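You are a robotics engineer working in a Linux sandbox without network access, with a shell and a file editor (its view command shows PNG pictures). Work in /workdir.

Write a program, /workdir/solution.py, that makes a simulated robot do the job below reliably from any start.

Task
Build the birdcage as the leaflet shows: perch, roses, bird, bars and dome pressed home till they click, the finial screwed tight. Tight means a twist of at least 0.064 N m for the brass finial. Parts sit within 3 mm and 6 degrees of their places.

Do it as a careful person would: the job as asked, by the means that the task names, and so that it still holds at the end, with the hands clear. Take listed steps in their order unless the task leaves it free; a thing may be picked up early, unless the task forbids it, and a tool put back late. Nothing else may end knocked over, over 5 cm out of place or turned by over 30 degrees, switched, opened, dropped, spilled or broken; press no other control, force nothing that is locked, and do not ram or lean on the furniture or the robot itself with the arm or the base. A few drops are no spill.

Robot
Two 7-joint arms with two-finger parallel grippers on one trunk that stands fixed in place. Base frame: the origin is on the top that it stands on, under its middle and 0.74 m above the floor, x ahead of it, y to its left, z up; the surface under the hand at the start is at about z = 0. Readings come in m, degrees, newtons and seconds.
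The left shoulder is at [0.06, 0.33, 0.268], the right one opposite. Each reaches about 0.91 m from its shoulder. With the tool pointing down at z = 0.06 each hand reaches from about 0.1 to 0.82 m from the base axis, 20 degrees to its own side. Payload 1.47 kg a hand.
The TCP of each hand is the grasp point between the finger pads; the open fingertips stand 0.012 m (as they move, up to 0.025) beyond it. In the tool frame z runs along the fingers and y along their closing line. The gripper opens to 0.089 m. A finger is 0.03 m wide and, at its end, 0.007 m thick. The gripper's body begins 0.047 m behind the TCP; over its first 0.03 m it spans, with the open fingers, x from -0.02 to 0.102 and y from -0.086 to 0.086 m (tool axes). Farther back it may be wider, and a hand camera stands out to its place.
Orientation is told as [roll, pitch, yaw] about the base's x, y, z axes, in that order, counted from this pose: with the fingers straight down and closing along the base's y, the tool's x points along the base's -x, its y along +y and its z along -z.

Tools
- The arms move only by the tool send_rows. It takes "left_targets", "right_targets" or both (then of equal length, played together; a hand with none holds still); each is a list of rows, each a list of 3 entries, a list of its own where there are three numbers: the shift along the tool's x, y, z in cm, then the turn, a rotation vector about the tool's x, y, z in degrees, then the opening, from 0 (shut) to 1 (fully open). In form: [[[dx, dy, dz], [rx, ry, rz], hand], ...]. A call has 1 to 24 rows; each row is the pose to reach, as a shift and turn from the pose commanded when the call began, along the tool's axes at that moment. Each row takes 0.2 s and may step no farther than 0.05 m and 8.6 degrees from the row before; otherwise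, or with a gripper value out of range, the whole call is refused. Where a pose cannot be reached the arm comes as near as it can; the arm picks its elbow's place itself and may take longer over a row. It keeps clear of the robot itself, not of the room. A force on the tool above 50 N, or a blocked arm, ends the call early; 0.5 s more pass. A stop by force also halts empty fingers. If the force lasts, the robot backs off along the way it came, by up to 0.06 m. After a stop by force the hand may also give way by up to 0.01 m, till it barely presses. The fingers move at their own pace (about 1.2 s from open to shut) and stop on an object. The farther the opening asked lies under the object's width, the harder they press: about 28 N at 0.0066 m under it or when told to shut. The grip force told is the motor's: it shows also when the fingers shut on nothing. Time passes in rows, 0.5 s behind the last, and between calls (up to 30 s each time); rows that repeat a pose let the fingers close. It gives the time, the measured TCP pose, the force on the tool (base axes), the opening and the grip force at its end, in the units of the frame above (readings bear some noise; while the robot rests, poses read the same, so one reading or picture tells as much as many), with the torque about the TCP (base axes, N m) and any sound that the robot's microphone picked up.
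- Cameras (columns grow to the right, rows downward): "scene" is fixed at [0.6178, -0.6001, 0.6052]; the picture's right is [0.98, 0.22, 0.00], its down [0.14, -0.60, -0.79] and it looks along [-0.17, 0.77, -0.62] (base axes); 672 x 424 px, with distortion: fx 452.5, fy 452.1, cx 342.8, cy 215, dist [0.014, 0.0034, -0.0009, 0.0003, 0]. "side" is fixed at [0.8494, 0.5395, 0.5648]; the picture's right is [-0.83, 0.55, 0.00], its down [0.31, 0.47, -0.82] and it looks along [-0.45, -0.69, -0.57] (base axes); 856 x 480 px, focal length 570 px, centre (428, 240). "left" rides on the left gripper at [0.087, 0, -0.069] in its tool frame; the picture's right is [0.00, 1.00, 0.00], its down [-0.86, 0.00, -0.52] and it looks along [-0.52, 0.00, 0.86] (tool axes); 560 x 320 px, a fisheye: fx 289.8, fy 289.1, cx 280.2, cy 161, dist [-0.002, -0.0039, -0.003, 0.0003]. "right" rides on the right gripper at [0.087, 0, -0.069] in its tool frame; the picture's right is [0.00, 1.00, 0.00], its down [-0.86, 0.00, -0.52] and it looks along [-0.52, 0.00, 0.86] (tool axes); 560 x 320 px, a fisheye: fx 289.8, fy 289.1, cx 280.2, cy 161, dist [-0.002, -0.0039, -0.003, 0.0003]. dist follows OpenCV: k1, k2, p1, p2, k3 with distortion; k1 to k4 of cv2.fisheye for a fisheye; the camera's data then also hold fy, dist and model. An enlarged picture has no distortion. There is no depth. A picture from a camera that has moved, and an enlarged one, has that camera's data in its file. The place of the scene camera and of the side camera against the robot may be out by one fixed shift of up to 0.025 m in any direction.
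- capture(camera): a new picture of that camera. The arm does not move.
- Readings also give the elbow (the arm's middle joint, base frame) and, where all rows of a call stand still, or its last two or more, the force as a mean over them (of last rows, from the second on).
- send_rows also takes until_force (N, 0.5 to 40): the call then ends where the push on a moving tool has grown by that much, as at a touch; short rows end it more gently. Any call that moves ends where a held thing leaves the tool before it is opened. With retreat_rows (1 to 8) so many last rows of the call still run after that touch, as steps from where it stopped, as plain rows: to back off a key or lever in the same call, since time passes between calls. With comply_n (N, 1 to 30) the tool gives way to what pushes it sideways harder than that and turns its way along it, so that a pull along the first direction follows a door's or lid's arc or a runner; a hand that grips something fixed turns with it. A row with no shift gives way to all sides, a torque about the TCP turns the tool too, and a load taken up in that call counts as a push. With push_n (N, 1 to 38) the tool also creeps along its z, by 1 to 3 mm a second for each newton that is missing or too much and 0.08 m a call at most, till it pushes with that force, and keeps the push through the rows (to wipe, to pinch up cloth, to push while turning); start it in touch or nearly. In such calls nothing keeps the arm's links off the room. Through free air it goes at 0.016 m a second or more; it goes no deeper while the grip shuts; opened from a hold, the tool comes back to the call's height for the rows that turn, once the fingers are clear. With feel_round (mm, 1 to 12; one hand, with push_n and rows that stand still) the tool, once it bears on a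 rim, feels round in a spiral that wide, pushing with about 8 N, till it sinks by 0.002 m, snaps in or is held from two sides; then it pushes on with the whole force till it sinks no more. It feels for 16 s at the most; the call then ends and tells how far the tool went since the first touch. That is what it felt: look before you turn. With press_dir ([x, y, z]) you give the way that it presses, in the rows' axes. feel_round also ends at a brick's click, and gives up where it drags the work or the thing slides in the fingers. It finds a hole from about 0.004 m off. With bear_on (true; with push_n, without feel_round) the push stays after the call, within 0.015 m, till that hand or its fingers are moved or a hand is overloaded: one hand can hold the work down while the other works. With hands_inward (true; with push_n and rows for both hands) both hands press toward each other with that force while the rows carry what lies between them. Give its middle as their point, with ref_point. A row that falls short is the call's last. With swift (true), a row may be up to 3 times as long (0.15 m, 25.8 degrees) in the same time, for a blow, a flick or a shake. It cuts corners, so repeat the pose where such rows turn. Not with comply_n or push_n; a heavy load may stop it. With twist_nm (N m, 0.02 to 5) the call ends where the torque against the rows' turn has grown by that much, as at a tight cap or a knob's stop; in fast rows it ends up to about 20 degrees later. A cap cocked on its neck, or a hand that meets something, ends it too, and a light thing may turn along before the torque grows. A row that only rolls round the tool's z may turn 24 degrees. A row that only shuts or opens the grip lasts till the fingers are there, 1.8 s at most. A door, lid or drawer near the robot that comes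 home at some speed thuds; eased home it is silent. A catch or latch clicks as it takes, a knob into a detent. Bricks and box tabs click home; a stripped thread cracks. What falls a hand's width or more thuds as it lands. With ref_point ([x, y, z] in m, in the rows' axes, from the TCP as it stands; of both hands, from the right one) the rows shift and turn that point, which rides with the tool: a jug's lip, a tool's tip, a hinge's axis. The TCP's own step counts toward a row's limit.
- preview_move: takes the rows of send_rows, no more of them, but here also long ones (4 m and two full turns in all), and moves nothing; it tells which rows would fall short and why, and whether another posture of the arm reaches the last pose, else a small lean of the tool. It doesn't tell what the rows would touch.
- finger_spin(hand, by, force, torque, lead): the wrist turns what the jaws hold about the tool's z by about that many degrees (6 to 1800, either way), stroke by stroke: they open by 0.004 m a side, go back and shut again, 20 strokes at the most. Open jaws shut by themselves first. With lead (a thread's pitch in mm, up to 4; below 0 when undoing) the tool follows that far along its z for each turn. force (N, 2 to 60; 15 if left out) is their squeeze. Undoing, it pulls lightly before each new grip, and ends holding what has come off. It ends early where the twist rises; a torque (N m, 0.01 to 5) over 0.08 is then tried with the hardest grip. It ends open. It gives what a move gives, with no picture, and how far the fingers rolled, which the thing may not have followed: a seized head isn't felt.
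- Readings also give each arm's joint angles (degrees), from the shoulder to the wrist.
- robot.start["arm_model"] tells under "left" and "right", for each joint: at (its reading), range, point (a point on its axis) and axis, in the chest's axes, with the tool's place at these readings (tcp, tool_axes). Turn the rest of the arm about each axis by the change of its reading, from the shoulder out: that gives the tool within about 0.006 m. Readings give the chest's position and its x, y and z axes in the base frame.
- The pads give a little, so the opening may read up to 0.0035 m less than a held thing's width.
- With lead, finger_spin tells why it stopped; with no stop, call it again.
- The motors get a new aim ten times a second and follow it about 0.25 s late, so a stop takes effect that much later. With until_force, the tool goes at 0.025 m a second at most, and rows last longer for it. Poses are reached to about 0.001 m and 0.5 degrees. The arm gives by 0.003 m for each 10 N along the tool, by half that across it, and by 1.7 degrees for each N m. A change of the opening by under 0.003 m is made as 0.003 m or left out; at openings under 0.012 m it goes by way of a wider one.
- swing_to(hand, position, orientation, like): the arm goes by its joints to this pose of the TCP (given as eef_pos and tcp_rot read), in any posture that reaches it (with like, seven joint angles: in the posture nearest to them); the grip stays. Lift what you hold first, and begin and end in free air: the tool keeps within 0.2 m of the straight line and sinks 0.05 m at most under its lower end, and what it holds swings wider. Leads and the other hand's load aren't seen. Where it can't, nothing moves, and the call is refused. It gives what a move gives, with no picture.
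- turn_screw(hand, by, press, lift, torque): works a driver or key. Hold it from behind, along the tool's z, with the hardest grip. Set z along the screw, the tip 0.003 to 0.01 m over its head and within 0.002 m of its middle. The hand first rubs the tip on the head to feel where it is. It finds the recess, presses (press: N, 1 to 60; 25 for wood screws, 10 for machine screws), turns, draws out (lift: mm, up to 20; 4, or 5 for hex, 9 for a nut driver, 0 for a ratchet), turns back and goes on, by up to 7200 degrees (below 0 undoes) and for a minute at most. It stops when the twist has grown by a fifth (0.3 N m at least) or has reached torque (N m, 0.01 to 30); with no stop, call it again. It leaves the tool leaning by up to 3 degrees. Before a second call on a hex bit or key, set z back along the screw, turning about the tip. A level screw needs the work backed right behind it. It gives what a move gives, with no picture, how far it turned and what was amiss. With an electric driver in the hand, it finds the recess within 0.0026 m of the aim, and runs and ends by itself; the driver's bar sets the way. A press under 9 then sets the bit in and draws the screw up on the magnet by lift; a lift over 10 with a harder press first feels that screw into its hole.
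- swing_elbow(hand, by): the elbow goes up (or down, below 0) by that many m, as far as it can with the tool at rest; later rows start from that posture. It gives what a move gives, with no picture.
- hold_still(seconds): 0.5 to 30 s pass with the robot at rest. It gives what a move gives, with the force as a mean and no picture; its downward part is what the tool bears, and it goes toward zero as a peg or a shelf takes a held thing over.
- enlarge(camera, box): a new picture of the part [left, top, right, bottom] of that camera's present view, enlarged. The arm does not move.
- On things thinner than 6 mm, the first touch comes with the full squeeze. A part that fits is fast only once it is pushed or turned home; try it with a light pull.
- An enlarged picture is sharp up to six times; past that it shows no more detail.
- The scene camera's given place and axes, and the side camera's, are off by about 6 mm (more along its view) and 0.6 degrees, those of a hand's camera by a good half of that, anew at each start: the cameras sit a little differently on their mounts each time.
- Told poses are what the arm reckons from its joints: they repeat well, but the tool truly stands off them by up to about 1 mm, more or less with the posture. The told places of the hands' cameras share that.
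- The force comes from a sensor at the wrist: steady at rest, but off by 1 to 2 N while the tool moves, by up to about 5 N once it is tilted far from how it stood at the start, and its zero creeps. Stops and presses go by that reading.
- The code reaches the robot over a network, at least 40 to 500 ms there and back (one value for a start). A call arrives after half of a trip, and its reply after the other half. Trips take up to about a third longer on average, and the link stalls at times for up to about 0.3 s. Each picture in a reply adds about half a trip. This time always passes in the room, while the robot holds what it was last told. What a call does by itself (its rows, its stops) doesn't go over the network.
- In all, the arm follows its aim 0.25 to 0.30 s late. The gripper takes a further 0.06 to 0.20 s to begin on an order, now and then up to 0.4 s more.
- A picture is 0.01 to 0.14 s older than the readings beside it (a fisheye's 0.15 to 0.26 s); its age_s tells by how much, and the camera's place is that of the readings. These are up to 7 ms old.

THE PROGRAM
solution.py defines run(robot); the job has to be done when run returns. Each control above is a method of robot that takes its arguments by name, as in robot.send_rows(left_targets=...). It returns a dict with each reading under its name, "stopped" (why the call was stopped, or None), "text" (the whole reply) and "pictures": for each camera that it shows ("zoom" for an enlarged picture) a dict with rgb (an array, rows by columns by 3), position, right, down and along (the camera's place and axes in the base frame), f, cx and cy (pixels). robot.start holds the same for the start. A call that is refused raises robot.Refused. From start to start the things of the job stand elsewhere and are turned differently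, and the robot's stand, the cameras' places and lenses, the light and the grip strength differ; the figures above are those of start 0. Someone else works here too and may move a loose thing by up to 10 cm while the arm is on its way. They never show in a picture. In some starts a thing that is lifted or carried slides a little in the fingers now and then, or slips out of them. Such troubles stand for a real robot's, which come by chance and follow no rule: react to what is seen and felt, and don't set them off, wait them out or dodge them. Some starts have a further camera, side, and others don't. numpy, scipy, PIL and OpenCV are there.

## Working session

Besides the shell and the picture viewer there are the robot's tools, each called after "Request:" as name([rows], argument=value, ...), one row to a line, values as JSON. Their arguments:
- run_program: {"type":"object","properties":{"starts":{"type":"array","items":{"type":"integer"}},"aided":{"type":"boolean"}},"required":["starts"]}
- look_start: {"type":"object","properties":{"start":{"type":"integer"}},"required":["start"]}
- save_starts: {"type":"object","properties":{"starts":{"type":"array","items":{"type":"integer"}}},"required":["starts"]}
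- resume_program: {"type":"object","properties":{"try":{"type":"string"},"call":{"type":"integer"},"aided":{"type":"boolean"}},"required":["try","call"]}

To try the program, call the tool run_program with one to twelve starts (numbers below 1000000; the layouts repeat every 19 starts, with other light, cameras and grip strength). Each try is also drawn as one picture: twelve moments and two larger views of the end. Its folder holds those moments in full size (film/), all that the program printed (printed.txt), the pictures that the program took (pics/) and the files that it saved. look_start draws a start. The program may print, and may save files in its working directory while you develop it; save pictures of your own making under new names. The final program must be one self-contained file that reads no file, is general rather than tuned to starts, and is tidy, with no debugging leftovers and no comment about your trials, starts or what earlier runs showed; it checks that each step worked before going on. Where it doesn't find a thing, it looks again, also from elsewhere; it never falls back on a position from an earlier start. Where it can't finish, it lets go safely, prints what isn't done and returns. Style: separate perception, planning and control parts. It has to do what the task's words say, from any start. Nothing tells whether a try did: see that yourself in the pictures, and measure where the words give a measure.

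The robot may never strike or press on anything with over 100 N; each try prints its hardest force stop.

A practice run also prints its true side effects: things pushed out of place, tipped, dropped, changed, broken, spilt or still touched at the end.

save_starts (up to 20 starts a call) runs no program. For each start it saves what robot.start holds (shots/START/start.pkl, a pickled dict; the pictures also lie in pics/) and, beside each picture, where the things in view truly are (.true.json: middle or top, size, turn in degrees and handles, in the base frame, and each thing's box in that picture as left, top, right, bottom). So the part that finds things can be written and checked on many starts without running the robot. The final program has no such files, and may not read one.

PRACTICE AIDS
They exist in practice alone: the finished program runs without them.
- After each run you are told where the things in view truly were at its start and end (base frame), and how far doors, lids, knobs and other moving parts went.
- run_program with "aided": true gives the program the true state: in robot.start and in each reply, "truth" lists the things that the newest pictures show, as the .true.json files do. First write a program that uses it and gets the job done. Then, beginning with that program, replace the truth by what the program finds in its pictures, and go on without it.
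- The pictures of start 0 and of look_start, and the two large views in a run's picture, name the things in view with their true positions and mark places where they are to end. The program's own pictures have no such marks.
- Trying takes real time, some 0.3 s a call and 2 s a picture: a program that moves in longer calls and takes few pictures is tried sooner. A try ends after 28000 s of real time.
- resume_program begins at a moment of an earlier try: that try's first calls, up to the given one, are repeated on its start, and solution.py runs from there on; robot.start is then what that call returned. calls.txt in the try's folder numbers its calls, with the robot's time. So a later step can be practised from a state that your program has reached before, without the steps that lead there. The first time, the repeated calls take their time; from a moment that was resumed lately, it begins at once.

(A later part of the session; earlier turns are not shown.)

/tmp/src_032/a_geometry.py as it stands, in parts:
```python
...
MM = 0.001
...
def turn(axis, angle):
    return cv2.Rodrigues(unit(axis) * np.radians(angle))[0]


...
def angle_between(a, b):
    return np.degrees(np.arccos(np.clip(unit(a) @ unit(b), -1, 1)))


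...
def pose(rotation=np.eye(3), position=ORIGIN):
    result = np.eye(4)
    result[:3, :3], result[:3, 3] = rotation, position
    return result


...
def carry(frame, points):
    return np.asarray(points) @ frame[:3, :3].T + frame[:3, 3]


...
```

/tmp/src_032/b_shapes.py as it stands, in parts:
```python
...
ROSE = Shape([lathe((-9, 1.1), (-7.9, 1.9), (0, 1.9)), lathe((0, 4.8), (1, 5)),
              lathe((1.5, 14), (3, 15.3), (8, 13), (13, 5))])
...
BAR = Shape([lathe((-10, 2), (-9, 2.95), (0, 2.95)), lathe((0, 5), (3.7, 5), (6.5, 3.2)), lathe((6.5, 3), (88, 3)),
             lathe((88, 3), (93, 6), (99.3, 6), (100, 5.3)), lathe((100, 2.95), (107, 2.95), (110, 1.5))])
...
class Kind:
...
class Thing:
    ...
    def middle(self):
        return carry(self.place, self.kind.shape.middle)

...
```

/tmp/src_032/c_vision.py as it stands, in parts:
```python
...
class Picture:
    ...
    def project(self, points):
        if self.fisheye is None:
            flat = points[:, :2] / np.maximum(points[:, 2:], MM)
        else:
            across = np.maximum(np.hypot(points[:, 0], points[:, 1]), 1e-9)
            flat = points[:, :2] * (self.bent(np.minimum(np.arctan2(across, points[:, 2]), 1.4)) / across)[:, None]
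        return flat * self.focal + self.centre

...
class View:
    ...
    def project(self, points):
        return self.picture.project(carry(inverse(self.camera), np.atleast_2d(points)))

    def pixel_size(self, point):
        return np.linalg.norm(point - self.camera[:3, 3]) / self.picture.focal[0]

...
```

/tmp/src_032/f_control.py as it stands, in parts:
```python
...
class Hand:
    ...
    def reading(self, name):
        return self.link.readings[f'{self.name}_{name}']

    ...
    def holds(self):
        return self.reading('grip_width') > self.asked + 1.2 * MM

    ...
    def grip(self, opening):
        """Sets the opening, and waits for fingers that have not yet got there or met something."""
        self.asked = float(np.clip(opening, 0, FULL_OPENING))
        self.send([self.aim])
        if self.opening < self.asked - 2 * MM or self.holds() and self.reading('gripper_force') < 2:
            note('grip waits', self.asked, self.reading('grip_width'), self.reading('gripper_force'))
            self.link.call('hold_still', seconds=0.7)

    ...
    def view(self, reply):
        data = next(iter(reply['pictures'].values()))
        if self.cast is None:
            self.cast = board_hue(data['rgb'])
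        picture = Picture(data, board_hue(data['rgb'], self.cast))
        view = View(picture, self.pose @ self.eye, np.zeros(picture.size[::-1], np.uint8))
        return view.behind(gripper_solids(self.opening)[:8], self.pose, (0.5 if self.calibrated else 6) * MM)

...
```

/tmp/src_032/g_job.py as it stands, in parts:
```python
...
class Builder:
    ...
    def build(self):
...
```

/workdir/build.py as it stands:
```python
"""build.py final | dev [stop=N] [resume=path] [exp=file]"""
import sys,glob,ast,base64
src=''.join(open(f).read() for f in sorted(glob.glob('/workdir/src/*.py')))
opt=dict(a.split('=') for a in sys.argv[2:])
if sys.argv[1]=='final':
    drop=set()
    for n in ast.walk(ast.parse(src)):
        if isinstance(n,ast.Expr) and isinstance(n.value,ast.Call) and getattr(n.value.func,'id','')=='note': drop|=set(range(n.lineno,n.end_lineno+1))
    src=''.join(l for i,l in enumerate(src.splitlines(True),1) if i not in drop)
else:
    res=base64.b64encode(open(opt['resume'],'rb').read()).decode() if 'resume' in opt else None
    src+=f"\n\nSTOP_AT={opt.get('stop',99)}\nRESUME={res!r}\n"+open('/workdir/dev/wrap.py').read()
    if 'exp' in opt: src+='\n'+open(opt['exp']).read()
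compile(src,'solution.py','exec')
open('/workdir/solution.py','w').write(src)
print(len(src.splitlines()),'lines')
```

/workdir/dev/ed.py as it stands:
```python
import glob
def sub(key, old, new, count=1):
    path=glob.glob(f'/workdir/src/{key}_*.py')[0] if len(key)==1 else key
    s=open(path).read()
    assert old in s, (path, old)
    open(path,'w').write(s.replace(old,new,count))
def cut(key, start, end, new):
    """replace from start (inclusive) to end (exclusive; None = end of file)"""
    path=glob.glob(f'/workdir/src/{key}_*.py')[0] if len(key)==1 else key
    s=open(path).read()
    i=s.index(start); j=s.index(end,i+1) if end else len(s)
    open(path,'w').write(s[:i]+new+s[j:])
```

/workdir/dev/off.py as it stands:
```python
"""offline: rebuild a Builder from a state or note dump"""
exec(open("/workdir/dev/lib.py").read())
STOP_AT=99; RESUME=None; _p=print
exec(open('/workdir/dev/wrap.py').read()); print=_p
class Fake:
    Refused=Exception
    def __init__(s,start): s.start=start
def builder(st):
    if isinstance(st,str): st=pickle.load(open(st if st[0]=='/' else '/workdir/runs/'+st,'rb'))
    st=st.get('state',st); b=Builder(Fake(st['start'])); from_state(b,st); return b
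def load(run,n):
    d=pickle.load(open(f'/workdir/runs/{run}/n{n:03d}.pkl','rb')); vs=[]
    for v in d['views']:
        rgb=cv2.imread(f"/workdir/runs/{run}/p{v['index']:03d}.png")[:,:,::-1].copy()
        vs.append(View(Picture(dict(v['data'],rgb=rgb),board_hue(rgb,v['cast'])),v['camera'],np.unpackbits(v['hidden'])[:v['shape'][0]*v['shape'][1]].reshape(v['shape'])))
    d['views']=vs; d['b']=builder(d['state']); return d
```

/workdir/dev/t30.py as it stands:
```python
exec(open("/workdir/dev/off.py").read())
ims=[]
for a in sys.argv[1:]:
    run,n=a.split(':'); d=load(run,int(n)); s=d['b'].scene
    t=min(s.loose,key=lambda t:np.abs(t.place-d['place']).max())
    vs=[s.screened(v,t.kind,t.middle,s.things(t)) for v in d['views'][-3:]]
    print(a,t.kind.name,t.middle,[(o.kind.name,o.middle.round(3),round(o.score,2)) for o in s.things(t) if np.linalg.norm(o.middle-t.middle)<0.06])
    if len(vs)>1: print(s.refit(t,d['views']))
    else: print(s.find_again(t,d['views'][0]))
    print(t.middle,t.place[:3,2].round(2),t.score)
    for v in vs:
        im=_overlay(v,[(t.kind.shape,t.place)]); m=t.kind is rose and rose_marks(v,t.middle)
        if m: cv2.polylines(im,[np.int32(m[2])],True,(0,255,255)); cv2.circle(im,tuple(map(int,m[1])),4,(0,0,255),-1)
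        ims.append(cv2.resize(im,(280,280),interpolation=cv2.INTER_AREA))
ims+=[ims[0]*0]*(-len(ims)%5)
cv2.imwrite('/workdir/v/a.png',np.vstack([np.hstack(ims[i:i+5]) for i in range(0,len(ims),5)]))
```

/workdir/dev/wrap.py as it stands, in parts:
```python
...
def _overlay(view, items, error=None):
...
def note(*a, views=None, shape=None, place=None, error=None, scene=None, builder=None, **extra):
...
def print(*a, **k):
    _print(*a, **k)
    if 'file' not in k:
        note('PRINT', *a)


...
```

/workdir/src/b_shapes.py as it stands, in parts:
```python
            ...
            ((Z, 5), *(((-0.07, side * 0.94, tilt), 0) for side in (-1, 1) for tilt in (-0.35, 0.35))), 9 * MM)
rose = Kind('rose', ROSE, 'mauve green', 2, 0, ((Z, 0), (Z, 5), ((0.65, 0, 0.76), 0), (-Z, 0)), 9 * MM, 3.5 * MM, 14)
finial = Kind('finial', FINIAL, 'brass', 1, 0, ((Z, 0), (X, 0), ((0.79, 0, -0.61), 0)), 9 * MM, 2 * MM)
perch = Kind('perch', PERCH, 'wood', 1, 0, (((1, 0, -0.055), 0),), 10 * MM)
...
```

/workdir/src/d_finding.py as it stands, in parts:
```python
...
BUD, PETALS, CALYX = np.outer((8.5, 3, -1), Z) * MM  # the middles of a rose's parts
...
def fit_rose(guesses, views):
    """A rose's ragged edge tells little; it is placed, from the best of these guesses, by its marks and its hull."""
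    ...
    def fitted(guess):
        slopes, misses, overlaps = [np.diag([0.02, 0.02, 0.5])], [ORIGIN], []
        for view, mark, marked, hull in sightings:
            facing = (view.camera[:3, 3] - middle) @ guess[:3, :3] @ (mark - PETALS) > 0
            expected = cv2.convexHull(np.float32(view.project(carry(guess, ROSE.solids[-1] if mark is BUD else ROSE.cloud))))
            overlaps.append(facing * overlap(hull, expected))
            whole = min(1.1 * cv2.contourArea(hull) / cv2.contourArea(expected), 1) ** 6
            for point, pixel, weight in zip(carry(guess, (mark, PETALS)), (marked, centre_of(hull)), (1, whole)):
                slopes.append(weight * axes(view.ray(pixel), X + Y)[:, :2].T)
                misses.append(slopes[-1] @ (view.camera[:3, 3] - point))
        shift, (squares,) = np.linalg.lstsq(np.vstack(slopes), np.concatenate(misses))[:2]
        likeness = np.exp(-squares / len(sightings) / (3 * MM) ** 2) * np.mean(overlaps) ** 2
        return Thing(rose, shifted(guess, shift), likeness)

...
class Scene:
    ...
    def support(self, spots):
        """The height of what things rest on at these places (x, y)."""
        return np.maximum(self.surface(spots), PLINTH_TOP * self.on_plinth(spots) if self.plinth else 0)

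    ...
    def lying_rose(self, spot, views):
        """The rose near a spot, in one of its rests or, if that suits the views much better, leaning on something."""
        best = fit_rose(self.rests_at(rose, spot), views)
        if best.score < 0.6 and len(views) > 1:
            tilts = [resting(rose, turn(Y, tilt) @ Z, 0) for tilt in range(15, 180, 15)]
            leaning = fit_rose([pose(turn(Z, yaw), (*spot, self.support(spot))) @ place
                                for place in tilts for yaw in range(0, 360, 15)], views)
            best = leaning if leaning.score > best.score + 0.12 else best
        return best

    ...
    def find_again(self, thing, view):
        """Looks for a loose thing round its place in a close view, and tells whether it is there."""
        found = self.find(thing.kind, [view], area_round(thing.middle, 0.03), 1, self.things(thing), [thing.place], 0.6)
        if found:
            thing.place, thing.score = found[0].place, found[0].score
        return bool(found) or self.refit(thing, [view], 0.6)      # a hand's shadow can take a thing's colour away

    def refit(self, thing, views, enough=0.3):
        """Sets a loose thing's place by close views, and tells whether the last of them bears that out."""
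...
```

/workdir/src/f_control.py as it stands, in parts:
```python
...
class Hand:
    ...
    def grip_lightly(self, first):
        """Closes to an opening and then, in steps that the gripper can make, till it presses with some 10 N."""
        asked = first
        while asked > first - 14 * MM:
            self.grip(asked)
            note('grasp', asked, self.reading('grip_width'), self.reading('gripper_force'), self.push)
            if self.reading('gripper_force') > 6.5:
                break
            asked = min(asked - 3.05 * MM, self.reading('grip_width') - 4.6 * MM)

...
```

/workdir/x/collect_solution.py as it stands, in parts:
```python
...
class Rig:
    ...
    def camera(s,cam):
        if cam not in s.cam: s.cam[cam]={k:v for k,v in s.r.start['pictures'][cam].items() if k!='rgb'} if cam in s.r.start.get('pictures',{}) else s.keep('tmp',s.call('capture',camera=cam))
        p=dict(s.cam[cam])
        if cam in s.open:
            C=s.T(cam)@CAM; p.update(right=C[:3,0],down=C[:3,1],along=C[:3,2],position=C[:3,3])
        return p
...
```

View /workdir/v/a.png

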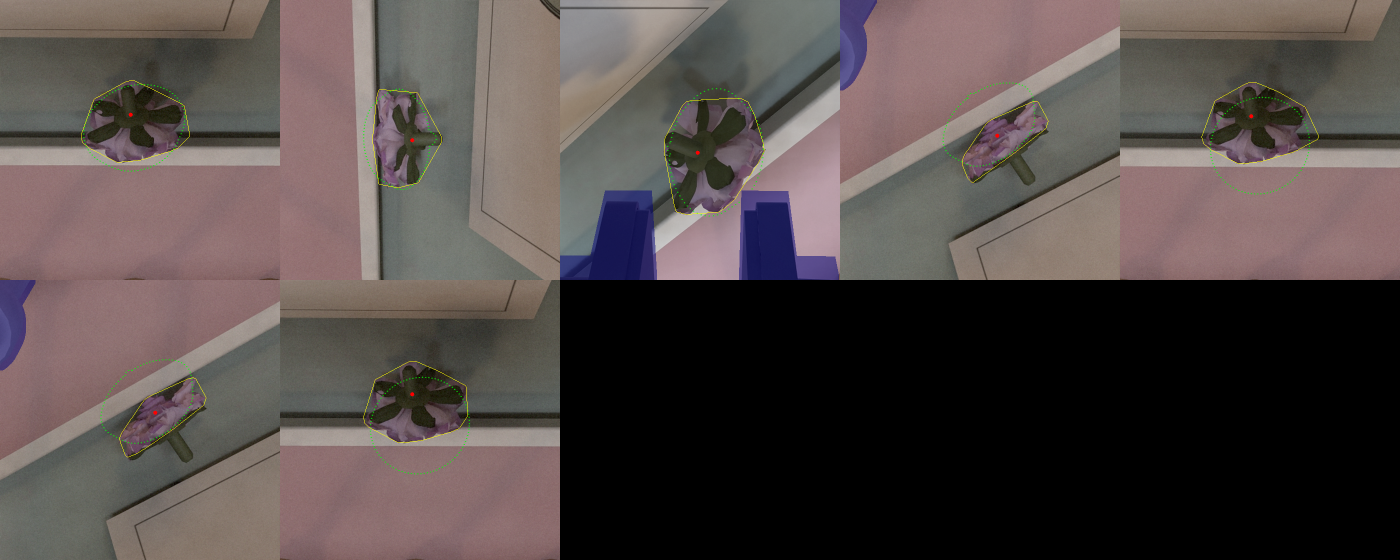

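```bash
cd /workdir; PYTHONPATH=dev python3 - <<'E'
from ed import *
sub('d',"""            leaning = fit_rose([pose(turn(Z, yaw), (*spot, self.support(spot))) @ place
                                for place in tilts for yaw in range(0, 360, 15)], views)
""","""            foot = (*best.middle[:2], self.support(best.middle[:2]))
            leaning = fit_rose([pose(turn(Z, yaw), foot) @ place for place in tilts for yaw in range(0, 360, 15)], views)
""")
sub('d',"facing = (view.camera[:3, 3] - middle) @ guess[:3, :3] @ (mark - PETALS) > 0","facing = angle_between(view.camera[:3, 3] - middle, guess[:3, :3] @ (mark - PETALS)) < 100")
E
cd dev; cat > t43.py <<'E'
"""replay all rose inspects of runs: old place vs new"""
exec(open("/workdir/dev/off.py").read())
import re
for run in sys.argv[1:]:
    run=os.path.basename(run.rstrip('/'))
    for l in open(f'/workdir/runs/{run}/log.txt'):
        m=re.search(r'inspect rose (\w+).*\[(\d+)\]$',l.strip())
        if not m: continue
        d=load(run,int(m.group(2))); s=d['b'].scene
        t=min(s.loose,key=lambda t:np.abs(t.place-d['place']).max()); old=t.place
        ok=s.refit(t,d['views']) if len(d['views'])>1 else s.find_again(t,d['views'][0])
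        dd=np.linalg.norm(t.middle-carry(old,ROSE.middle))/MM; da=angle_between(old[:3,2],t.place[:3,2])
        if str(ok)!=m.group(1) or dd>1.5 or da>10: print(run,m.group(2),len(d['views']),m.group(1),ok,round(dd,1),round(da),t.middle.round(4),old[:3,2].round(2),t.place[:3,2].round(2))
E
python3 t43.py ../runs/032_start{95,99,101,103,104,105} > /tmp/a.txt & python3 t43.py ../runs/032_start{106,107,108,111,113} > /tmp/b.txt; wait; cat /tmp/a.txt /tmp/b.txt
```

```text
032_start103 022 1 True True 11.5 0 [0.2791 0.1694 0.011 ] [ 0.  0. -1.] [ 0.  0. -1.]
032_start103 023 2 True True 3.1 60 [0.2804 0.1701 0.0145] [ 0.  0. -1.] [ 0.84  0.22 -0.5 ]
032_start103 024 3 False True 4.0 60 [0.2805 0.1698 0.0155] [ 0.  0. -1.] [ 0.84  0.22 -0.5 ]
032_start103 026 1 True True 11.5 0 [0.279  0.1692 0.011 ] [ 0.  0. -1.] [ 0.  0. -1.]
032_start103 027 2 True True 3.2 60 [0.2804 0.1701 0.0145] [ 0.  0. -1.] [ 0.84  0.22 -0.5 ]
032_start103 028 3 False True 3.9 60 [0.2805 0.1699 0.0153] [ 0.  0. -1.] [ 0.84  0.22 -0.5 ]
032_start103 031 2 False True 11.2 131 [0.2804 0.1697 0.0155] [-0.63 -0.17  0.76] [0.97 0.26 0.  ]
032_start103 033 1 True True 11.5 0 [0.2792 0.1693 0.011 ] [ 0.  0. -1.] [ 0.  0. -1.]
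032_start103 034 2 True True 3.1 60 [0.2803 0.1699 0.0145] [ 0.  0. -1.] [ 0.84  0.22 -0.5 ]
032_start103 035 3 False True 3.7 60 [0.2804 0.1698 0.0151] [ 0.  0. -1.] [ 0.84  0.22 -0.5 ]
032_start103 037 1 True True 11.5 0 [0.279  0.1692 0.011 ] [ 0.  0. -1.] [ 0.  0. -1.]
032_start103 038 2 True True 3.2 60 [0.2803 0.1699 0.0146] [ 0.  0. -1.] [ 0.84  0.22 -0.5 ]
032_start103 039 3 False True 3.8 60 [0.2805 0.1698 0.0152] [ 0.  0. -1.] [ 0.84  0.22 -0.5 ]
032_start103 042 2 False True 11.7 129 [0.2803 0.1698 0.0158] [-0.63 -0.17  0.76] [1. 0. 0.]
032_start103 044 1 True True 11.5 0 [0.2796 0.1697 0.0111] [ 0.  0. -1.] [ 0.  0. -1.]
032_start103 045 2 True True 2.9 60 [0.2806 0.1703 0.0143] [ 0.  0. -1.] [ 0.84  0.22 -0.5 ]
032_start103 046 3 False True 3.6 60 [0.2805 0.17   0.0152] [ 0.  0. -1.] [ 0.84  0.22 -0.5 ]
032_start103 048 1 True True 11.5 0 [0.2792 0.169  0.011 ] [ 0.  0. -1.] [ 0.  0. -1.]
032_start103 049 2 True True 3.2 60 [0.2804 0.1696 0.0146] [ 0.  0. -1.] [ 0.84  0.22 -0.5 ]
032_start103 050 3 False True 3.5 60 [0.2806 0.1697 0.0148] [ 0.  0. -1.] [ 0.84  0.22 -0.5 ]
032_start107 015 2 True True 0.7 30 [0.4023 0.0179 0.0376] [ 0.  0. -1.] [ 0.25 -0.43 -0.87]
032_start107 016 3 True True 0.6 30 [0.4026 0.018  0.037 ] [ 0.  0. -1.] [ 0.25 -0.43 -0.87]
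032_start111 021 2 True True 0.6 11 [0.5235 0.2617 0.0215] [-0.63  0.17  0.76] [-0.48  0.13  0.87]
032_start111 041 2 True True 1.1 30 [ 0.3832 -0.1952  0.023 ] [ 0.  0. -1.] [-0.48 -0.13 -0.87]
032_start111 042 3 True True 1.2 30 [ 0.3831 -0.195   0.023 ] [ 0.  0. -1.] [-0.48 -0.13 -0.87]
032_start111 044 2 True True 1.1 30 [ 0.3845 -0.1953  0.023 ] [ 0.  0. -1.] [-0.48 -0.13 -0.87]
032_start111 045 3 True True 1.1 30 [ 0.3845 -0.1955  0.023 ] [ 0.  0. -1.] [-0.48 -0.13 -0.87]
032_start113 013 1 True True 5.5 0 [ 0.5547 -0.0166  0.022 ] [0. 0. 1.] [0. 0. 1.]
```

```bash
cd /workdir/dev; python3 t30.py 032_start107:16 032_start111:42 032_start111:45 032_start113:13; cd ..; ./B 032_start111 | grep -n 'rose\|PRINT\|grasp\|pick' | sed -n 8,75p | cut -d: -f2-
```

```text
032_start107:16 rose [0.4023 0.0185 0.0368] [('plinth', array([ 0.38 , -0.001,  0.019]), np.float64(0.85)), ('perch', array([ 0.38 , -0.001,  0.043]), 0.0)]
True
[0.4026 0.018  0.037 ] [ 0.25 -0.43 -0.87] 0.6211449469638219
032_start111:42 rose [ 0.3837 -0.1949  0.022 ] [('stand', array([ 0.345, -0.159,  0.018]), np.float64(0.47))]
True
[ 0.3831 -0.195   0.023 ] [-0.48 -0.13 -0.87] 0.5916070094119954
032_start111:45 rose [ 0.385  -0.1953  0.022 ] [('stand', array([ 0.345, -0.159,  0.018]), np.float64(0.47))]
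True
[ 0.3845 -0.1955  0.023 ] [-0.48 -0.13 -0.87] 0.4679965255210397
032_start113:13 rose [ 0.5524 -0.0165  0.027 ] [('stand', array([ 0.524, -0.014,  0.018]), np.float64(0.45))]
True
[ 0.5547 -0.0166  0.022 ] [0. 0. 1.] 0.7946270930415249
136 grasp 0.0297 0.0304 1.2 [ 0. -0.1 -0.1]
137 grasp 0.0258 0.03 13 [0.2 0.1 0.2]
152 gauge rose 0.9680416 [-0.08 0.29 -0.55 -5.57 0.25 0.11] [ 0.0024 -0.0004 0.0111 -0. 0. 0. ] [012]
189 inspect rose True 0.8409 [0.3852 0.1977 0.027 ] [0. 0. 1.] [014]
193 inspect rose True 0.8409 [0.3876 0.1976 0.022 ] [0. 0. 1.] [015]
193 pick left 14 True [0.3966 0.1976 0.0446] [ 0. 0. -1.] 0.0437
197 inspect rose True 0.8409 [0.3872 0.1977 0.0228] [0. 0. 1.] [016]
201 grasp 0.0297 0.0304 1.9 [0.1 0.2 2.7]
202 grasp 0.0258 0.026 0 [-0.1 -0.2 -0.2]
203 grasp 0.0214 0.0248 10.4 [-0.7 0.1 2.7]
204 PRINT The fingers did not close on the rose.
211 inspect rose True 0.7203 [0.3956 0.1998 0.0205] [0.2487 0.6005 0.76 ] [017]
215 inspect rose True 0.7203 [0.3951 0.1994 0.0209] [0.2487 0.6005 0.76 ] [018]
215 pick left True False [0.3932 0.1923 0.0423] [ 0.1294 0.483 -0.866 ] 0.042
220 inspect rose True 0.7203 [0.3953 0.1992 0.021 ] [0.2487 0.6005 0.76 ] [019]
224 grasp 0.032 0.0316 0 [ 0.6 -1. -0.4]
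225 grasp 0.027 0.0296 5.2 [ 0.7 -1. -0.6]
226 grasp 0.02395 0.0292 17.5 [ 0.7 -0.9 -0.7]
255 inspect rose True 0.5409 [0.522 0.2617 0.022 ] [0. 0. 1.] [020]
258 inspect rose True 0.5409 [0.5241 0.2616 0.0217] [-0.6278 0.1682 0.76 ] [021]
258 pick left 21 True [0.5166 0.2637 0.0422] [ 0.5189 -0.1418 -0.843 ] 0.0437
263 inspect rose True 0.5409 [0.524 0.2615 0.0217] [-0.6278 0.1682 0.76 ] [022]
267 grasp 0.0297 0.0308 8 [-0.4 0.6 -0.2]
268 PRINT The fingers did not close on the rose.
308 inspect rose True 0.7016 [0.5247 0.2632 0.0205] [-0.6005 0.2487 0.76 ] [024]
311 inspect rose True 0.7016 [0.5244 0.2628 0.0207] [-0.6278 0.1682 0.76 ] [025]
311 pick left True False [0.5256 0.2625 0.0375] [ 0. -0. -1.] 0.039
315 inspect rose True 0.7016 [0.5241 0.2621 0.0219] [-0.6278 0.1682 0.76 ] [026]
319 grasp 0.033 0.0332 0 [-0.2 -0.2 0. ]
320 grasp 0.0286 0.0316 5.4 [-0.2 0. 0.3]
321 grasp 0.02555 0.0312 16.8 [-0.3 0. 0.2]
332 inspect rose True 0.8009 [0.4598 0.1909 0.0205] [-0.6005 -0.2487 0.76 ] [027]
335 inspect rose True 0.8009 [0.4597 0.1911 0.0205] [-0.5629 -0.325 0.76 ] [028]
335 pick left 12 True [0.4518 0.1862 0.0422] [ 0.5629 0.325 -0.76 ] 0.0437
340 inspect rose True 0.8009 [0.4598 0.1905 0.0205] [-0.6005 -0.2487 0.76 ] [029]
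340 pick left True False [0.4615 0.1916 0.0373] [ 0. 0. -1.] 0.042
346 inspect rose True 0.8009 [0.4598 0.1905 0.0205] [-0.6005 -0.2487 0.76 ] [030]
350 grasp 0.032 0.032 0.1 [-0.4 -0.2 0.1]
351 grasp 0.0274 0.0312 11.4 [-1.4 0.3 2.3]
361 inspect rose True 0.803 [0.4604 0.1907 0.0205] [-0.5629 -0.325 0.76 ] [031]
364 inspect rose True 0.803 [0.4601 0.191 0.0206] [-0.5157 -0.3957 0.76 ] [032]
364 pick left 6 True [0.4547 0.1863 0.0429] [ 0.5157 0.3957 -0.76 ] 0.0437
368 inspect rose True 0.803 [0.4603 0.1905 0.0208] [-0.5629 -0.325 0.76 ] [033]
372 grasp 0.0297 0.0312 10.3 [ 0.4 -0.3 -0.5]
384 PRINT The rose slipped out of the fingers.
422 inspect rose True 0.7724 [0.4545 0.0524 0.022 ] [ 0. 0. -1.] [035]
425 inspect rose True 0.7724 [0.4555 0.0523 0.022 ] [ 0. 0. -1.] [036]
425 pick left 34 False [0.4555 0.0523 0.0511] [ 0. 0. -1.] 0.0158
429 inspect rose True 0.7724 [0.4556 0.0522 0.022 ] [ 0. 0. -1.] [037]
433 grasp 0 0.004 25.5 [-1.5 0.8 3.9]
444 grasp 0.0297 0.0324 7.6 [2.9 5.9 4.3]
463 PRINT The rose slipped out of the fingers.
500 inspect rose True 0.5916 [ 0.3842 -0.1959 0.022 ] [ 0. 0. -1.] [040]
504 inspect rose True 0.5916 [ 0.3837 -0.195 0.022 ] [ 0. 0. -1.] [041]
504 pick right 37 False [ 0.3895 -0.1966 0.0511] [ 0. 0. -1.] 0.0158
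508 inspect rose True 0.5916 [ 0.3837 -0.1949 0.022 ] [ 0. 0. -1.] [042]
513 grasp 0 0 23.3 [-0.8 1.1 1.4]
514 PRINT The fingers did not close on the rose.
519 inspect rose True 0.468 [ 0.3845 -0.1942 0.0221] [ 0. 0. -1.] [043]
523 inspect rose True 0.468 [ 0.3849 -0.1952 0.022 ] [ 0. 0. -1.] [044]
523 pick right 36 False [ 0.3865 -0.201 0.0511] [ 0. 0. -1.] 0.0158
527 inspect rose True 0.468 [ 0.385 -0.1953 0.022 ] [ 0. 0. -1.] [045]
531 grasp 0 0.004 25.9 [-2. 0.4 2.8]
542 grasp 0.0297 0.0304 0.6 [-2.3 2.2 1.2]
543 grasp 0.0258 0.03 12.9 [-1.9 2.1 1.2]
575 gauge rose 0.9745155 [-0.3242 0.4397 0.4201 -0.066 0.2642 -0.0128] [ 0.0021 -0.0001 0.0152 -0. 0. -0. ]
599 pick left 59 False [0.5097 0.029 0.0521] [ 0.1278 -0.4597 -0.8788] 0.0158
607 grasp 0 0.004 25.3 [-0.7 1. 0.3]
```

View /workdir/v/a.png

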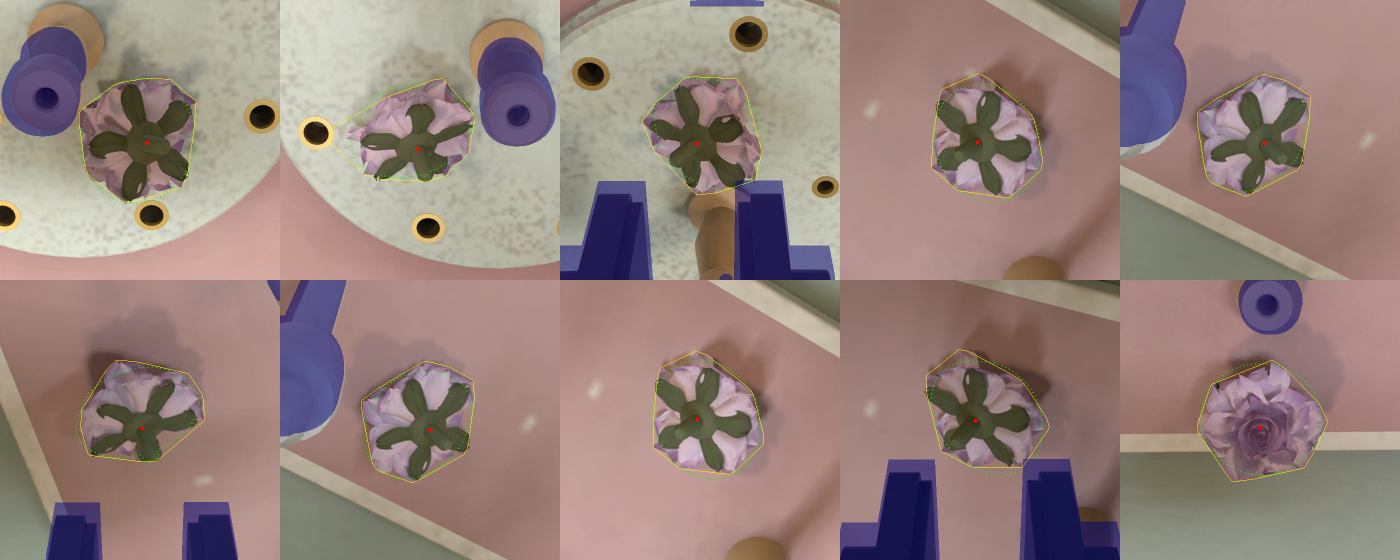

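```bash
cd /workdir; PYTHONPATH=dev python3 - <<'E'
from ed import *
sub('b',"""rose = Kind('rose', ROSE, 'mauve green', 2, 0, ((Z, 0), (Z, 5), ((0.65, 0, 0.76), 0), (-Z, 0)), 9 * MM, 3.5 * MM, 14)""",
"""rose = Kind('rose', ROSE, 'mauve green', 2, 0,
            ((Z, 0), (Z, 5), ((0.65, 0, 0.76), 0), ((0.53, 0, -0.85), 0), (-Z, 0)), 9 * MM, 3.5 * MM, 14)""")
sub('f',"            if self.reading('gripper_force') > 6.5:\n","            if self.reading('gripper_force') > 6.5 and self.holds():\n")
E
n=$(grep -n 'did not find' runs/032_start95/log.txt | head -1 | awk '{print $2}'); echo $n; W=170 ./L 032_start95 $((n-100)) $((n+50)) | grep -v ' press ' | awk '{$2="";$3="";print}'
```

```text
595
499   sight 0.9917785 [ 0.1898 -0.3182 0.1714 -0.0059 -0.1112 -0.3717] [039]
499   ready
501   peck [0. 0. 0.] 7.041 [ 0. -0.1 -0.4] [-0.26 0.06 2.96]
514   send_rows None ['heard: snap']
515   pressed True [-0.44 -0.52 -1.44]
517   step 8
522   inspect bar True 0.6732 [0.3446 0.1253 0.0754] [ 0.0032 -0.0037 1. ] [040]
522   pick left 1 True [0.3448 0.125 0.1364] [-0.0032 0.0037 -1. ] 0.024
526   inspect bar True 0.6732 [0.3447 0.1253 0.0753] [ 0.0031 -0.0047 1. ] [041]
530   grasp 0 0.012 27.7 [-0.2 0. 0. ]
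544   gauge bar 0.7401162 [ 0.9748 0.4474 -0.9329 -0.1958 0.382 -0.0675] [ 0.0133 0.007 0.0134 -0. 0.0001 -0. ] [042]
552   sight 0.92304766 [-0.5265 0.3103 -0.2529 -0.0011 -0.0697 0.6245] [043]
552   ready
554   peck [0. 0. 0.] 0.01563 [-0.2 0.2 0.6] [ 0.72 -0.26 9.99]
557   peck [0. 0. 0.] 0.2156 [-0.2 0. 0.7] [0.02 0.34 9.79]
560   peck [0.6 0. 0. ] 0.4156 [-0.1 0.1 0.3] [ 0.82 -0.66 9.59]
563   peck [-0.6 0. 0. ] 0.4156 [0.1 0.2 0.8] [-0.18 -0.26 9.59]
566   peck [0.3 0.5196 0. ] 0.5156 [0. 0. 0.3] [0.42 0.44 9.49]
569   peck [-0.3 -0.5196 0. ] 0.5156 [0. 0.3 0.7] [ 0.22 -0.86 9.49]
572   peck [-0.3 0.5196 0. ] 0.6156 [0. 0.2 0.5] [0.52 0.44 9.39]
575   peck [ 0.3 -0.5196 0. ] 0.9156 [0.2 0. 0.8] [ 0.62 -0.26 9.09]
578   peck [1.3 0. 0. ] 0.7156 [-0.2 0.1 0.9] [1.62 0.34 9.29]
581   peck [-1.3 0. 0. ] 1.116 [ 0.2 -0.1 0.5] [-0.68 0.24 8.89]
584   peck [0.65 1.13 0. ] 1.316 [0.2 0.1 0.5] [1.52 0.94 8.69]
587   peck [-0.65 -1.13 0. ] 1.316 [-0.2 -0.1 0.6] [-0.08 -1.26 8.69]
590   peck [-0.65 1.13 0. ] 1.316 [0. 0.1 0.2] [-0.68 0.94 8.69]
593   peck [ 0.65 -1.13 0. ] 1.416 [0. 0. 0.7] [ 1.22 -1.26 8.59]
595   PRINT The bar did not find its seat.
595   step 8
608   gauge bar 0.7451426 [-0.86 -1.68 -1.43 0.93 -0.61 -0.05] [ 0.0084 0.0079 0.0083 -0. 0. -0. ] [044]
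616   sight 0.98690134 [ 0.2743 -0.6013 -0.5333 0.0563 0.0213 0.1392] [045]
616   ready
618   peck [0. 0. 0.] 6.157 [-0.1 0.3 -0.1] [0.19 0.21 3.85]
630   send_rows None ['heard: snap']
631   pressed True [-0.572 0.7691 -0.6573]
633   step 9
633   PRINT No bar is to be seen.
634   step 9
```

```bash
cd /workdir; grep -h 'gauge bar' runs/032_*/log.txt | awk '{print $6}' | sort -n | head -12 | tr '\n' ' '; python3 - <<'E'
exec(open("/workdir/dev/off.py").read())
rows=[]
for n in (42,44):
    d=load('032_start95',n); ims=[]
    for v in d['views']:
        w=replace(v,camera=v.camera@d['error']); im=_overlay(v,[(BAR,d['place'])],d['error'])
        c=w.project(carry(d['place'],(0,0,0.0)))[0]; h=0.02/w.pixel_size(d['place'][:3,3]); S=450
        M=np.array([[S/2/h,0,S/2-c[0]*S/2/h],[0,S/2/h,S/2-c[1]*S/2/h]]); ims.append(cv2.warpAffine(im,M,(S,S)))
    rows.append(np.hstack(ims))
cv2.imwrite('v/a.png',np.vstack(rows))
E
```

```text
0.69899815 0.7181767 0.719821 0.72068393 0.721447 0.7258556 0.72613496 0.7262505 0.7271826 0.72845215 0.7288041 0.72901976 
```

View /workdir/v/a.png

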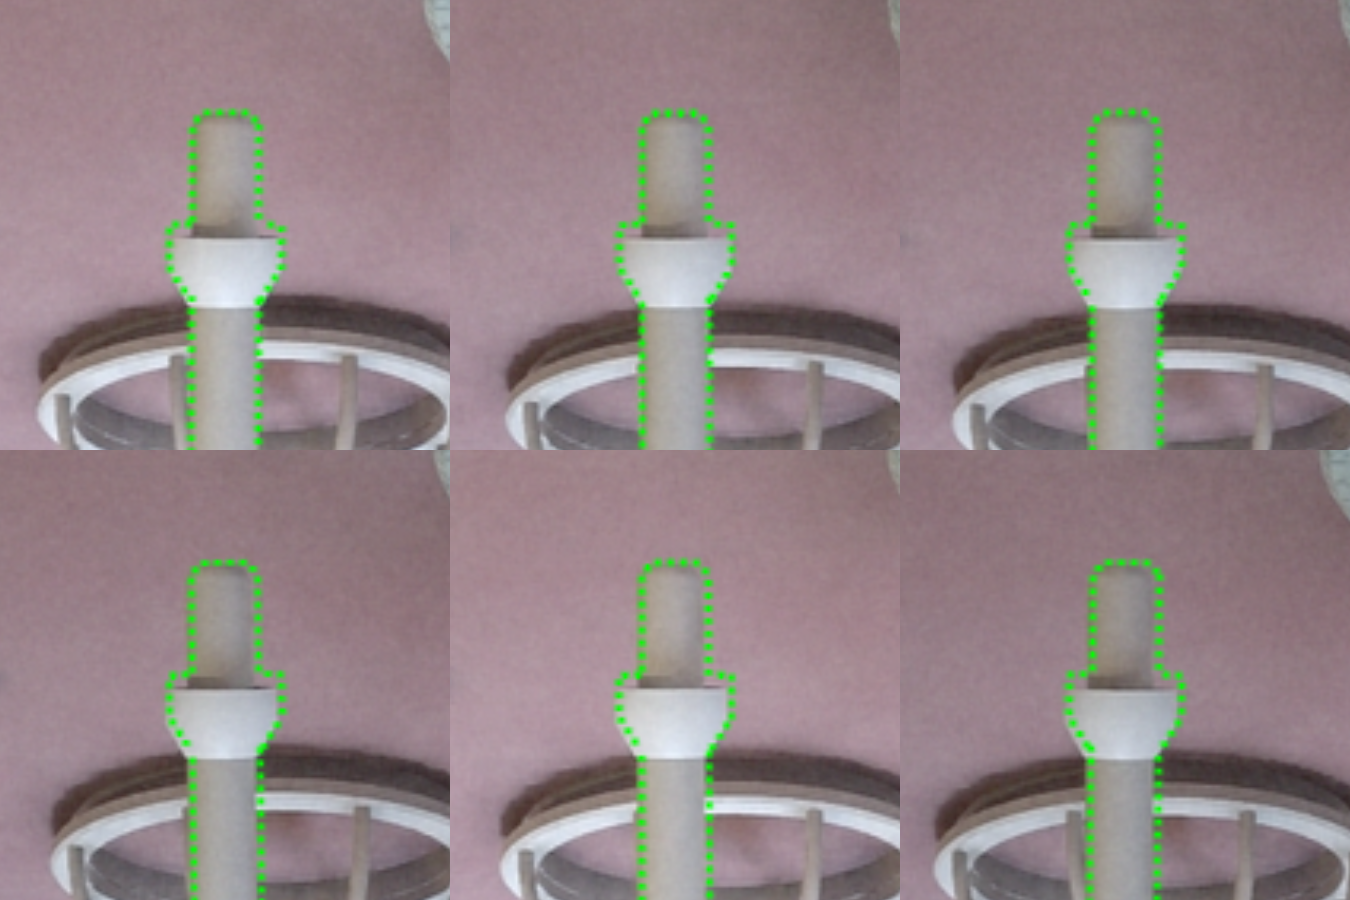

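```bash
cd /workdir; cat dev/e3.py; for r in runs/032_*; do grep -B1 'left the tool' $r/log.txt | grep -v '^--' | tr -s ' ' | cut -c1-110 | sed "s|^|${r#runs/032_start} |"; grep 'slipped' $r/log.txt | tr -s ' ' | sed "s|^|${r#runs/032_start} |"; done; for r in runs/032_*; do grep ' stroke ' $r/log.txt | awk '{printf "%s%s ",$5,substr($6,1,1)}'; echo; done
```

```text
# random drops for testing the recovery
DROP = dict(perch=0.5, rose=0.6, bird=0.6, bar=0.0, ring=0.0, dome=0.0, finial=0.0)
def experiment(b):
    rng = np.random.default_rng(int(abs(_D['start']['left_eef_pos'][0]) * 1e6 + abs(_D['start']['right_eef_pos'][1]) * 1e7) + _D['calls'])
    plan, swing = {}, Hand.swing
    def dropping(hand, tool, joints):
        if not hand.load or np.abs(twist_to(hand.aim, tool)).max() < 1e-6:
            return swing(hand, tool, joints)
        step, name = len(b.scene.built), hand.load.kind.name
        if step not in plan:
            plan[step] = int(rng.integers(0, 2 if name in ('ring', 'dome') else 5)) if rng.random() < DROP[name] else -1
        plan[step] -= 1
        if plan[step] != -1:
            return swing(hand, tool, joints)
        way = tool[:3, 3] - hand.aim[:3, 3]
        share = rng.uniform(0.3, 1)
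        room = b.plan.room_for(hand)
        if np.linalg.norm(way) > 0.05 and all(b.plan.gap_at(hand, shifted(hand.aim, way * s), room) > 0.01 for s in np.linspace(0, share, 12)):
            count = int(np.linalg.norm(way) * share / 0.02) + 1
            rows = [[(100 * (way * share * (i + 1) / count) @ hand.aim[:3, :3]).tolist(), [0, 0, 0],
                     float((hand.asked if i < count - 2 else hand.opening + 0.012) / FULL_OPENING)] for i in range(count)]
            hand.link.call('send_rows', **{f'{hand.name}_targets': rows})
            hand.aim = hand.pose
        else:
            swing(hand, tool, joints)
        note('DROP', name, carry(hand.pose, hand.load.middle), hand.pose[:3, 2])
        hand.leave(6 * MM, 0)
        raise Loss(f'the {name} was dropped on purpose')
    Hand.swing = dropping
    b.build()
103  88 158.8 43 route left [0.42 0.0225 0.1982] [0.42 0.0225 0.1982] [0.42 0.0225 0.1982] [ 58. -6. -24. 134. 28.
103  89 161.8 43 swing_to stopped (left hand): the held thing left the tool; the commanded pose is now the measure
103  268 473.9 98 grasp 0.02665 0.0316 11.3 [0.2 0. 0.5]
103  269 475.5 98 send_rows stopped in row 5 (right hand): the held thing left the tool; the commanded pose is now
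103  89 161.8 43 PRINT The perch slipped out of the fingers.
103  269 475.5 98 PRINT The rose slipped out of the fingers.
105  774 1384.5 85 grasp 0 0.0212 27.9 [ 0.3 -0.2 -0.7]
105  775 1386.3 85 send_rows stopped in row 5 (left hand): the held thing left the tool; the commanded pose is now
105  775 1386.3 85 PRINT The dome slipped out of the fingers.
106  262 452.5 83 grasp 0 0.048 26.5 [-0.5 0. 3. ]
106  263 453.6 83 send_rows stopped in row 3 (left hand): the held thing left the tool; the commanded pose is now 
106  263 453.6 83 PRINT The left hand was stopped: stopped in row 3 (left hand): the held thing left the tool; the
106  264 456.0 83 PRINT The bird slipped out of the fingers.
107  152 254.9 44 route left [ 0.3998 -0.0221 0.1157] [ 0.4001 -0.0213 0.1307] [ 0.4001 -0.0213 0.0857] [ 60. 11. 
107  153 257.0 44 swing_to stopped (left hand): the held thing left the tool; the commanded pose is now the measur
107  333 563.0 171 route right [ 0.4648 -0.0971 0.0922] [ 0.46 -0.0249 0.1702] [ 0.46 -0.0249 0.1702] [ 59. 4. -35
107  334 566.7 171 swing_to stopped (right hand): the held thing left the tool; the commanded pose is now the meas
107  418 700.4 189 grasp 0 0.0041 25.7 [0.6 0.3 0.3]
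107  419 702.3 189 send_rows stopped in row 5 (left hand): the held thing left the tool; the commanded pose is now
107 1012 1612.0 236 route left [0.4603 0.2061 0.14 ] [0.3783 0.0003 0.3795] [0.3783 0.0003 0.2445] [ 61. -3. -14. 
107 1014 1619.9 236 send_rows stopped in row 6 (left hand): the held thing left the tool; the commanded pose is no
107  153 257.0 44 PRINT The rose slipped out of the fingers.
107  334 566.7 171 PRINT The bird slipped out of the fingers.
107  419 702.3 189 PRINT The bird slipped out of the fingers.
107 1014 1619.9 236 PRINT The dome slipped out of the fingers.
108  256 486.9 96 route right [0.2951 0.18 0.2688] [0.47 0.0684 0.1598] [0.47 0.0684 0.1148] [ 54. 15. -16. 115. 3
108  257 489.6 96 send_rows stopped in row 8 (right hand): the held thing left the tool; the commanded pose is now
108  882 1611.6 168 grasp 0 0.0189 27.5 [-0.4 0.3 0.3]
108  883 1613.3 168 send_rows stopped in row 5 (right hand): the held thing left the tool; the commanded pose is n
108  257 489.6 96 PRINT The rose slipped out of the fingers.
108  883 1613.3 168 PRINT The ring slipped out of the fingers.
111  201 404.2 71 grasp 0.0297 0.0304 1.9 [0.1 0.2 2.7]
111  202 405.2 71 send_rows stopped in row 1 (left hand): the held thing left the tool; the commanded pose is now 
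111  382 759.7 122 route left [0.47 0.0117 0.1601] [0.47 0.0117 0.2501] [0.47 0.0117 0.1151] [ 54. -0. -23. 119. 2
111  384 765.9 122 swing_to stopped (left hand): the held thing left the tool; the commanded pose is now the measu
111  462 923.2 277 route right [ 0.4606 -0.0235 0.3252] [ 0.42 -0.319 0.3 ] [ 0.42 -0.319 0.3 ] [ 42. -28. -32. 12
111  463 926.8 277 swing_to stopped (right hand): the held thing left the tool; the commanded pose is now the meas
111  384 765.9 122 PRINT The rose slipped out of the fingers.
111  463 926.8 277 PRINT The rose slipped out of the fingers.
99  718 1454.0 80 route right [ 0.5115 -0.2406 0.1351] [0.4159 0.0364 0.2804] [0.4159 0.0364 0.1904] [ 60. 6. -15
99  720 1458.8 80 swing_to stopped (right hand): the held thing left the tool; the commanded pose is now the meas
99  720 1458.8 80 PRINT The ring slipped out of the fingers.
1F 2F 3F 4F 5F 6F 7F 8T 

1F 2F 3F 4F 5F 6F 7F 8T 
1F 2F 3F 4F 5F 6F 7F 8T 

1F 2F 3F 4F 5F 6F 7F 8T 
1F 2F 3F 4F 5F 6F 7F 8T 
1F 2F 3F 4F 5F 6F 7F 8T 

1F 2F 3F 4F 5F 6F 7F 8T 

1F 2F 3F 4F 5F 6F 7F 8T 
```

```bash
cd /workdir; for r in runs/02[6-9]_* runs/03[01]_*; do echo "$(basename $r): $(grep -c 'DROP bar' $r/log.txt) bar drops, $(grep -c 'DROP' $r/log.txt) all; $(grep PRINT $r/log.txt | grep -v 'on purpose' | sed 's/.*PRINT //' | cut -c1-40 | sort | uniq -c | sort -rn | head -3 | tr -s ' ' | tr '\n' ';')"; done 2>/dev/null | grep -v ' 0 bar' | cut -c1-200; grep -h 'slipped' runs/0[12]*/log.txt runs/03*/log.txt | awk '{print $6}' | sort | uniq -c
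```

```text
030_start57: 6 bar drops, 6 all;  6 The bar is not where it was seen.; 2 The fingers did not close on the bar.; 1 built 9 time 1946 cpu 226;
030_start59: 4 bar drops, 4 all;  2 The bar is not to be made out in the fin; 1 built 15 time 2438 cpu 197; 1 The cage is not where it was seen.;
030_start60: 4 bar drops, 4 all;  1 built 15 time 2244 cpu 155; 1 The fingers did not close on the bar.; 1 The birdcage is built.;
030_start62: 4 bar drops, 4 all;  2 The ring did not find its seat.; 1 built 15 time 2628 cpu 175; 1 The fingers did not close on the bar.;
030_start65: 3 bar drops, 3 all;  7 The bar is not where it was seen.; 1 built 10 time 2123 cpu 283; 1 The rose slipped out of the fingers.;
030_start66: 6 bar drops, 6 all;  4 The right hand met something on its way ; 3 The fingers did not close on the bar.; 1 built 10 time 2338 cpu 219;
030_start77: 3 bar drops, 3 all;  8 The bird cannot be set down the way it i; 6 There is no room to take the bar.; 5 The fingers did not close on the bar.;
030_start82: 3 bar drops, 3 all;  4 The bar is not where it was seen.; 4 No bar is to be seen.; 2 There is no room to take the bar.;
      2 bar
      4 bird
      2 dome
      1 finial
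      2 of
      4 perch
      2 ring
     19 rose
      4 the
```

```bash
cd /workdir; python3 - <<'E'
import glob,re,collections
rows=[]
for f in sorted(glob.glob('runs/02[5-9]*/log.txt')+glob.glob('runs/03*/log.txt')):
    cur=None;kind=None;pick=None
    L=open(f).read().splitlines()
    for l in L:
        w=l.split()
        if len(w)<4 or l.startswith('        '): continue
        if w[3]=='inspect': kind=w[4]
        if w[3]=='pick': pick=w[5]
        if w[3]=='handover': pick='HO'
        if w[3]=='grasp' and kind=='rose':
            if cur and cur['call']<int(w[0])-1: cur['end']='regrasp'; rows.append(cur)
            cur=dict(run=f.split('/')[1],call=int(w[0]),t=float(w[1]),asked=float(w[4]),w=float(w[5]),F=float(w[6]),pick=pick)
        elif cur and ('slipped' in l or w[3] in('peck','DROP','inspect') or 'did not close' in l):
            cur['end']='SLIP' if 'slipped' in l else 'noclose' if 'did not' in l else w[3]; cur['dt']=round(float(w[1])-cur['t']); rows.append(cur); cur=None
for r in rows:
    if r['end']=='SLIP': print(r['run'],r['call'],r['pick'],r['asked'],r['w'],r['F'],r['dt'])
import numpy as np
for lo,hi in((0,9),(9,11),(11,13),(13,16),(16,22),(22,40)):
    rr=[r for r in rows if lo<=r['F']<hi and r['end'] in('SLIP','peck','inspect','regrasp')]
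    print(lo,hi,len(rr),sum(r['end']=='SLIP' for r in rr))
E
```

```text
027_start32 144 0 0.0259 0.0297 10.0 49
028_start39 140 1 0.0259 0.0296 9.1 31
028_start39 204 0 0.0259 0.0293 8.1 6
028_start47 136 1 0.029 0.0319 6.3 18
029_start53 135 1 0.025 0.0292 10.9 5
029_start56 123 1 0.02665 0.0319 15.5 18
029_start56 234 True 0.0195 0.0221 10.0 1
029_start56 285 True 0.01755 0.0204 10.5 1
029_start56 340 True 0.0175 0.0204 11.7 1
029_start56 391 True 0.0206 0.0235 11.3 1
029_start56 445 True 0.01645 0.0213 15.5 2
029_start58 301 4 0.0264 0.0302 8.5 8
030_start65 256 26 0.0297 0.034 0.1 1
031_start92 463 HO 0.0266 0.0297 11.2 12
032_start103 268 18 0.02665 0.0316 11.3 2
032_start107 134 0 0.0297 0.0331 7.9 33
032_start108 254 18 0.02665 0.0309 9.1 6
032_start111 372 6 0.0297 0.0312 10.3 26
032_start111 444 HO 0.0297 0.0324 7.6 25
0 9 28 6
9 11 21 7
11 13 25 4
13 16 28 2
16 22 3 0
22 40 9 0
```

```bash
cd /workdir; grep -l -i 'crack\|crunch\|broke' runs/*/printed.txt runs/*/log.txt 2>/dev/null | head; grep -h -i 'heard' runs/*/log.txt runs/*/printed.txt 2>/dev/null | grep -o "heard: [a-z ,]*" | sort | uniq -c; grep -h ' grasp 0\.0' runs/0[23]*/log.txt | awk '$7>15{print $5,$6,$7}' | sort -k3 -n | tr '\n' ';'; ./B 032_start99 110 160
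```

```text
    372 heard: snap
     33 heard: thud
      1 heard: thud, thud
0.0259 0.0304 15.2;0.01645 0.0213 15.5;0.02665 0.0319 15.5;0.02555 0.0312 16.8;0.02395 0.0292 17.5;0.02665 0.0315 17.6;0.029 0.0296 24.8;126 inspect rose True 0.8398 [ 0.4682 -0.0992 0.027 ] [0. 0. 1.] [010]
129 inspect rose True 0.8398 [ 0.4706 -0.0993 0.022 ] [0. 0. 1.] [011]
129 pick right 0 True [ 0.4706 -0.0993 0.0436] [ 0. 0. -1.] 0.0437
133 inspect rose True 0.8398 [ 0.4704 -0.0992 0.022 ] [0. 0. 1.] [012]
137 grasp 0.0297 0.0309 2.6 [0.6 0.3 0. ]
138 grasp 0.0263 0.0304 10.9 [0.5 0.2 0.2]
150 gauge rose 0.9811955 [ 0.46 0.61 -0.7 -4.61 -1.82 -0.05] [ 0.0033 -0.0002 0.015 -0. 0. 0. ] [013]
158 sight 0.98433435 [ 0.0808 0.5056 0.2764 -0.0217 -0.0291 -0.0725] [014]
160 peck [0. 0. 0.] 5.182 [-0.7 -0.7 2.8] [ 0.39 -0.33 3.81]
```

```bash
cd /workdir; ls runs/032_start99/state_*.pkl | head -8 | tr '\n' ' '; grep ' step ' runs/032_start99/log.txt | awk '{print $1,$5}' | tr '\n' ';'; cat > dev/e5.py <<'E'
def experiment(b):
    targets = iter([21, 21, 21, 21])
    def grip_lightly(self, first):
        target, asked = next(targets), first
        for _ in range(9):
            self.grip(asked)
            force = self.reading('gripper_force')
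            note('grasp', asked, self.reading('grip_width'), force, self.push)
            if force > target - 1.2: break
            step = min((target - force) / 4.2, 3.1) * MM
            if step < 3.05 * MM: self.grip(asked + 3.05 * MM)
            asked -= step
    Hand.grip_lightly = grip_lightly
    b.build()
E
```

```text
runs/032_start99/state_0000.pkl runs/032_start99/state_0055.pkl runs/032_start99/state_0105.pkl runs/032_start99/state_0121.pkl runs/032_start99/state_0158.pkl runs/032_start99/state_0182.pkl runs/032_start99/state_0220.pkl runs/032_start99/state_0230.pkl 0 0;55 0;121 1;182 2;230 3;280 4;333 5;385 6;437 7;491 8;542 9;597 10;649 11;702 12;720 12;753 12;791 13;835 14;
```

```bash
cd /workdir; python3 build.py dev stop=3 resume=runs/032_start99/state_0121.pkl exp=dev/e5.py
```

```text
2324 lines
```

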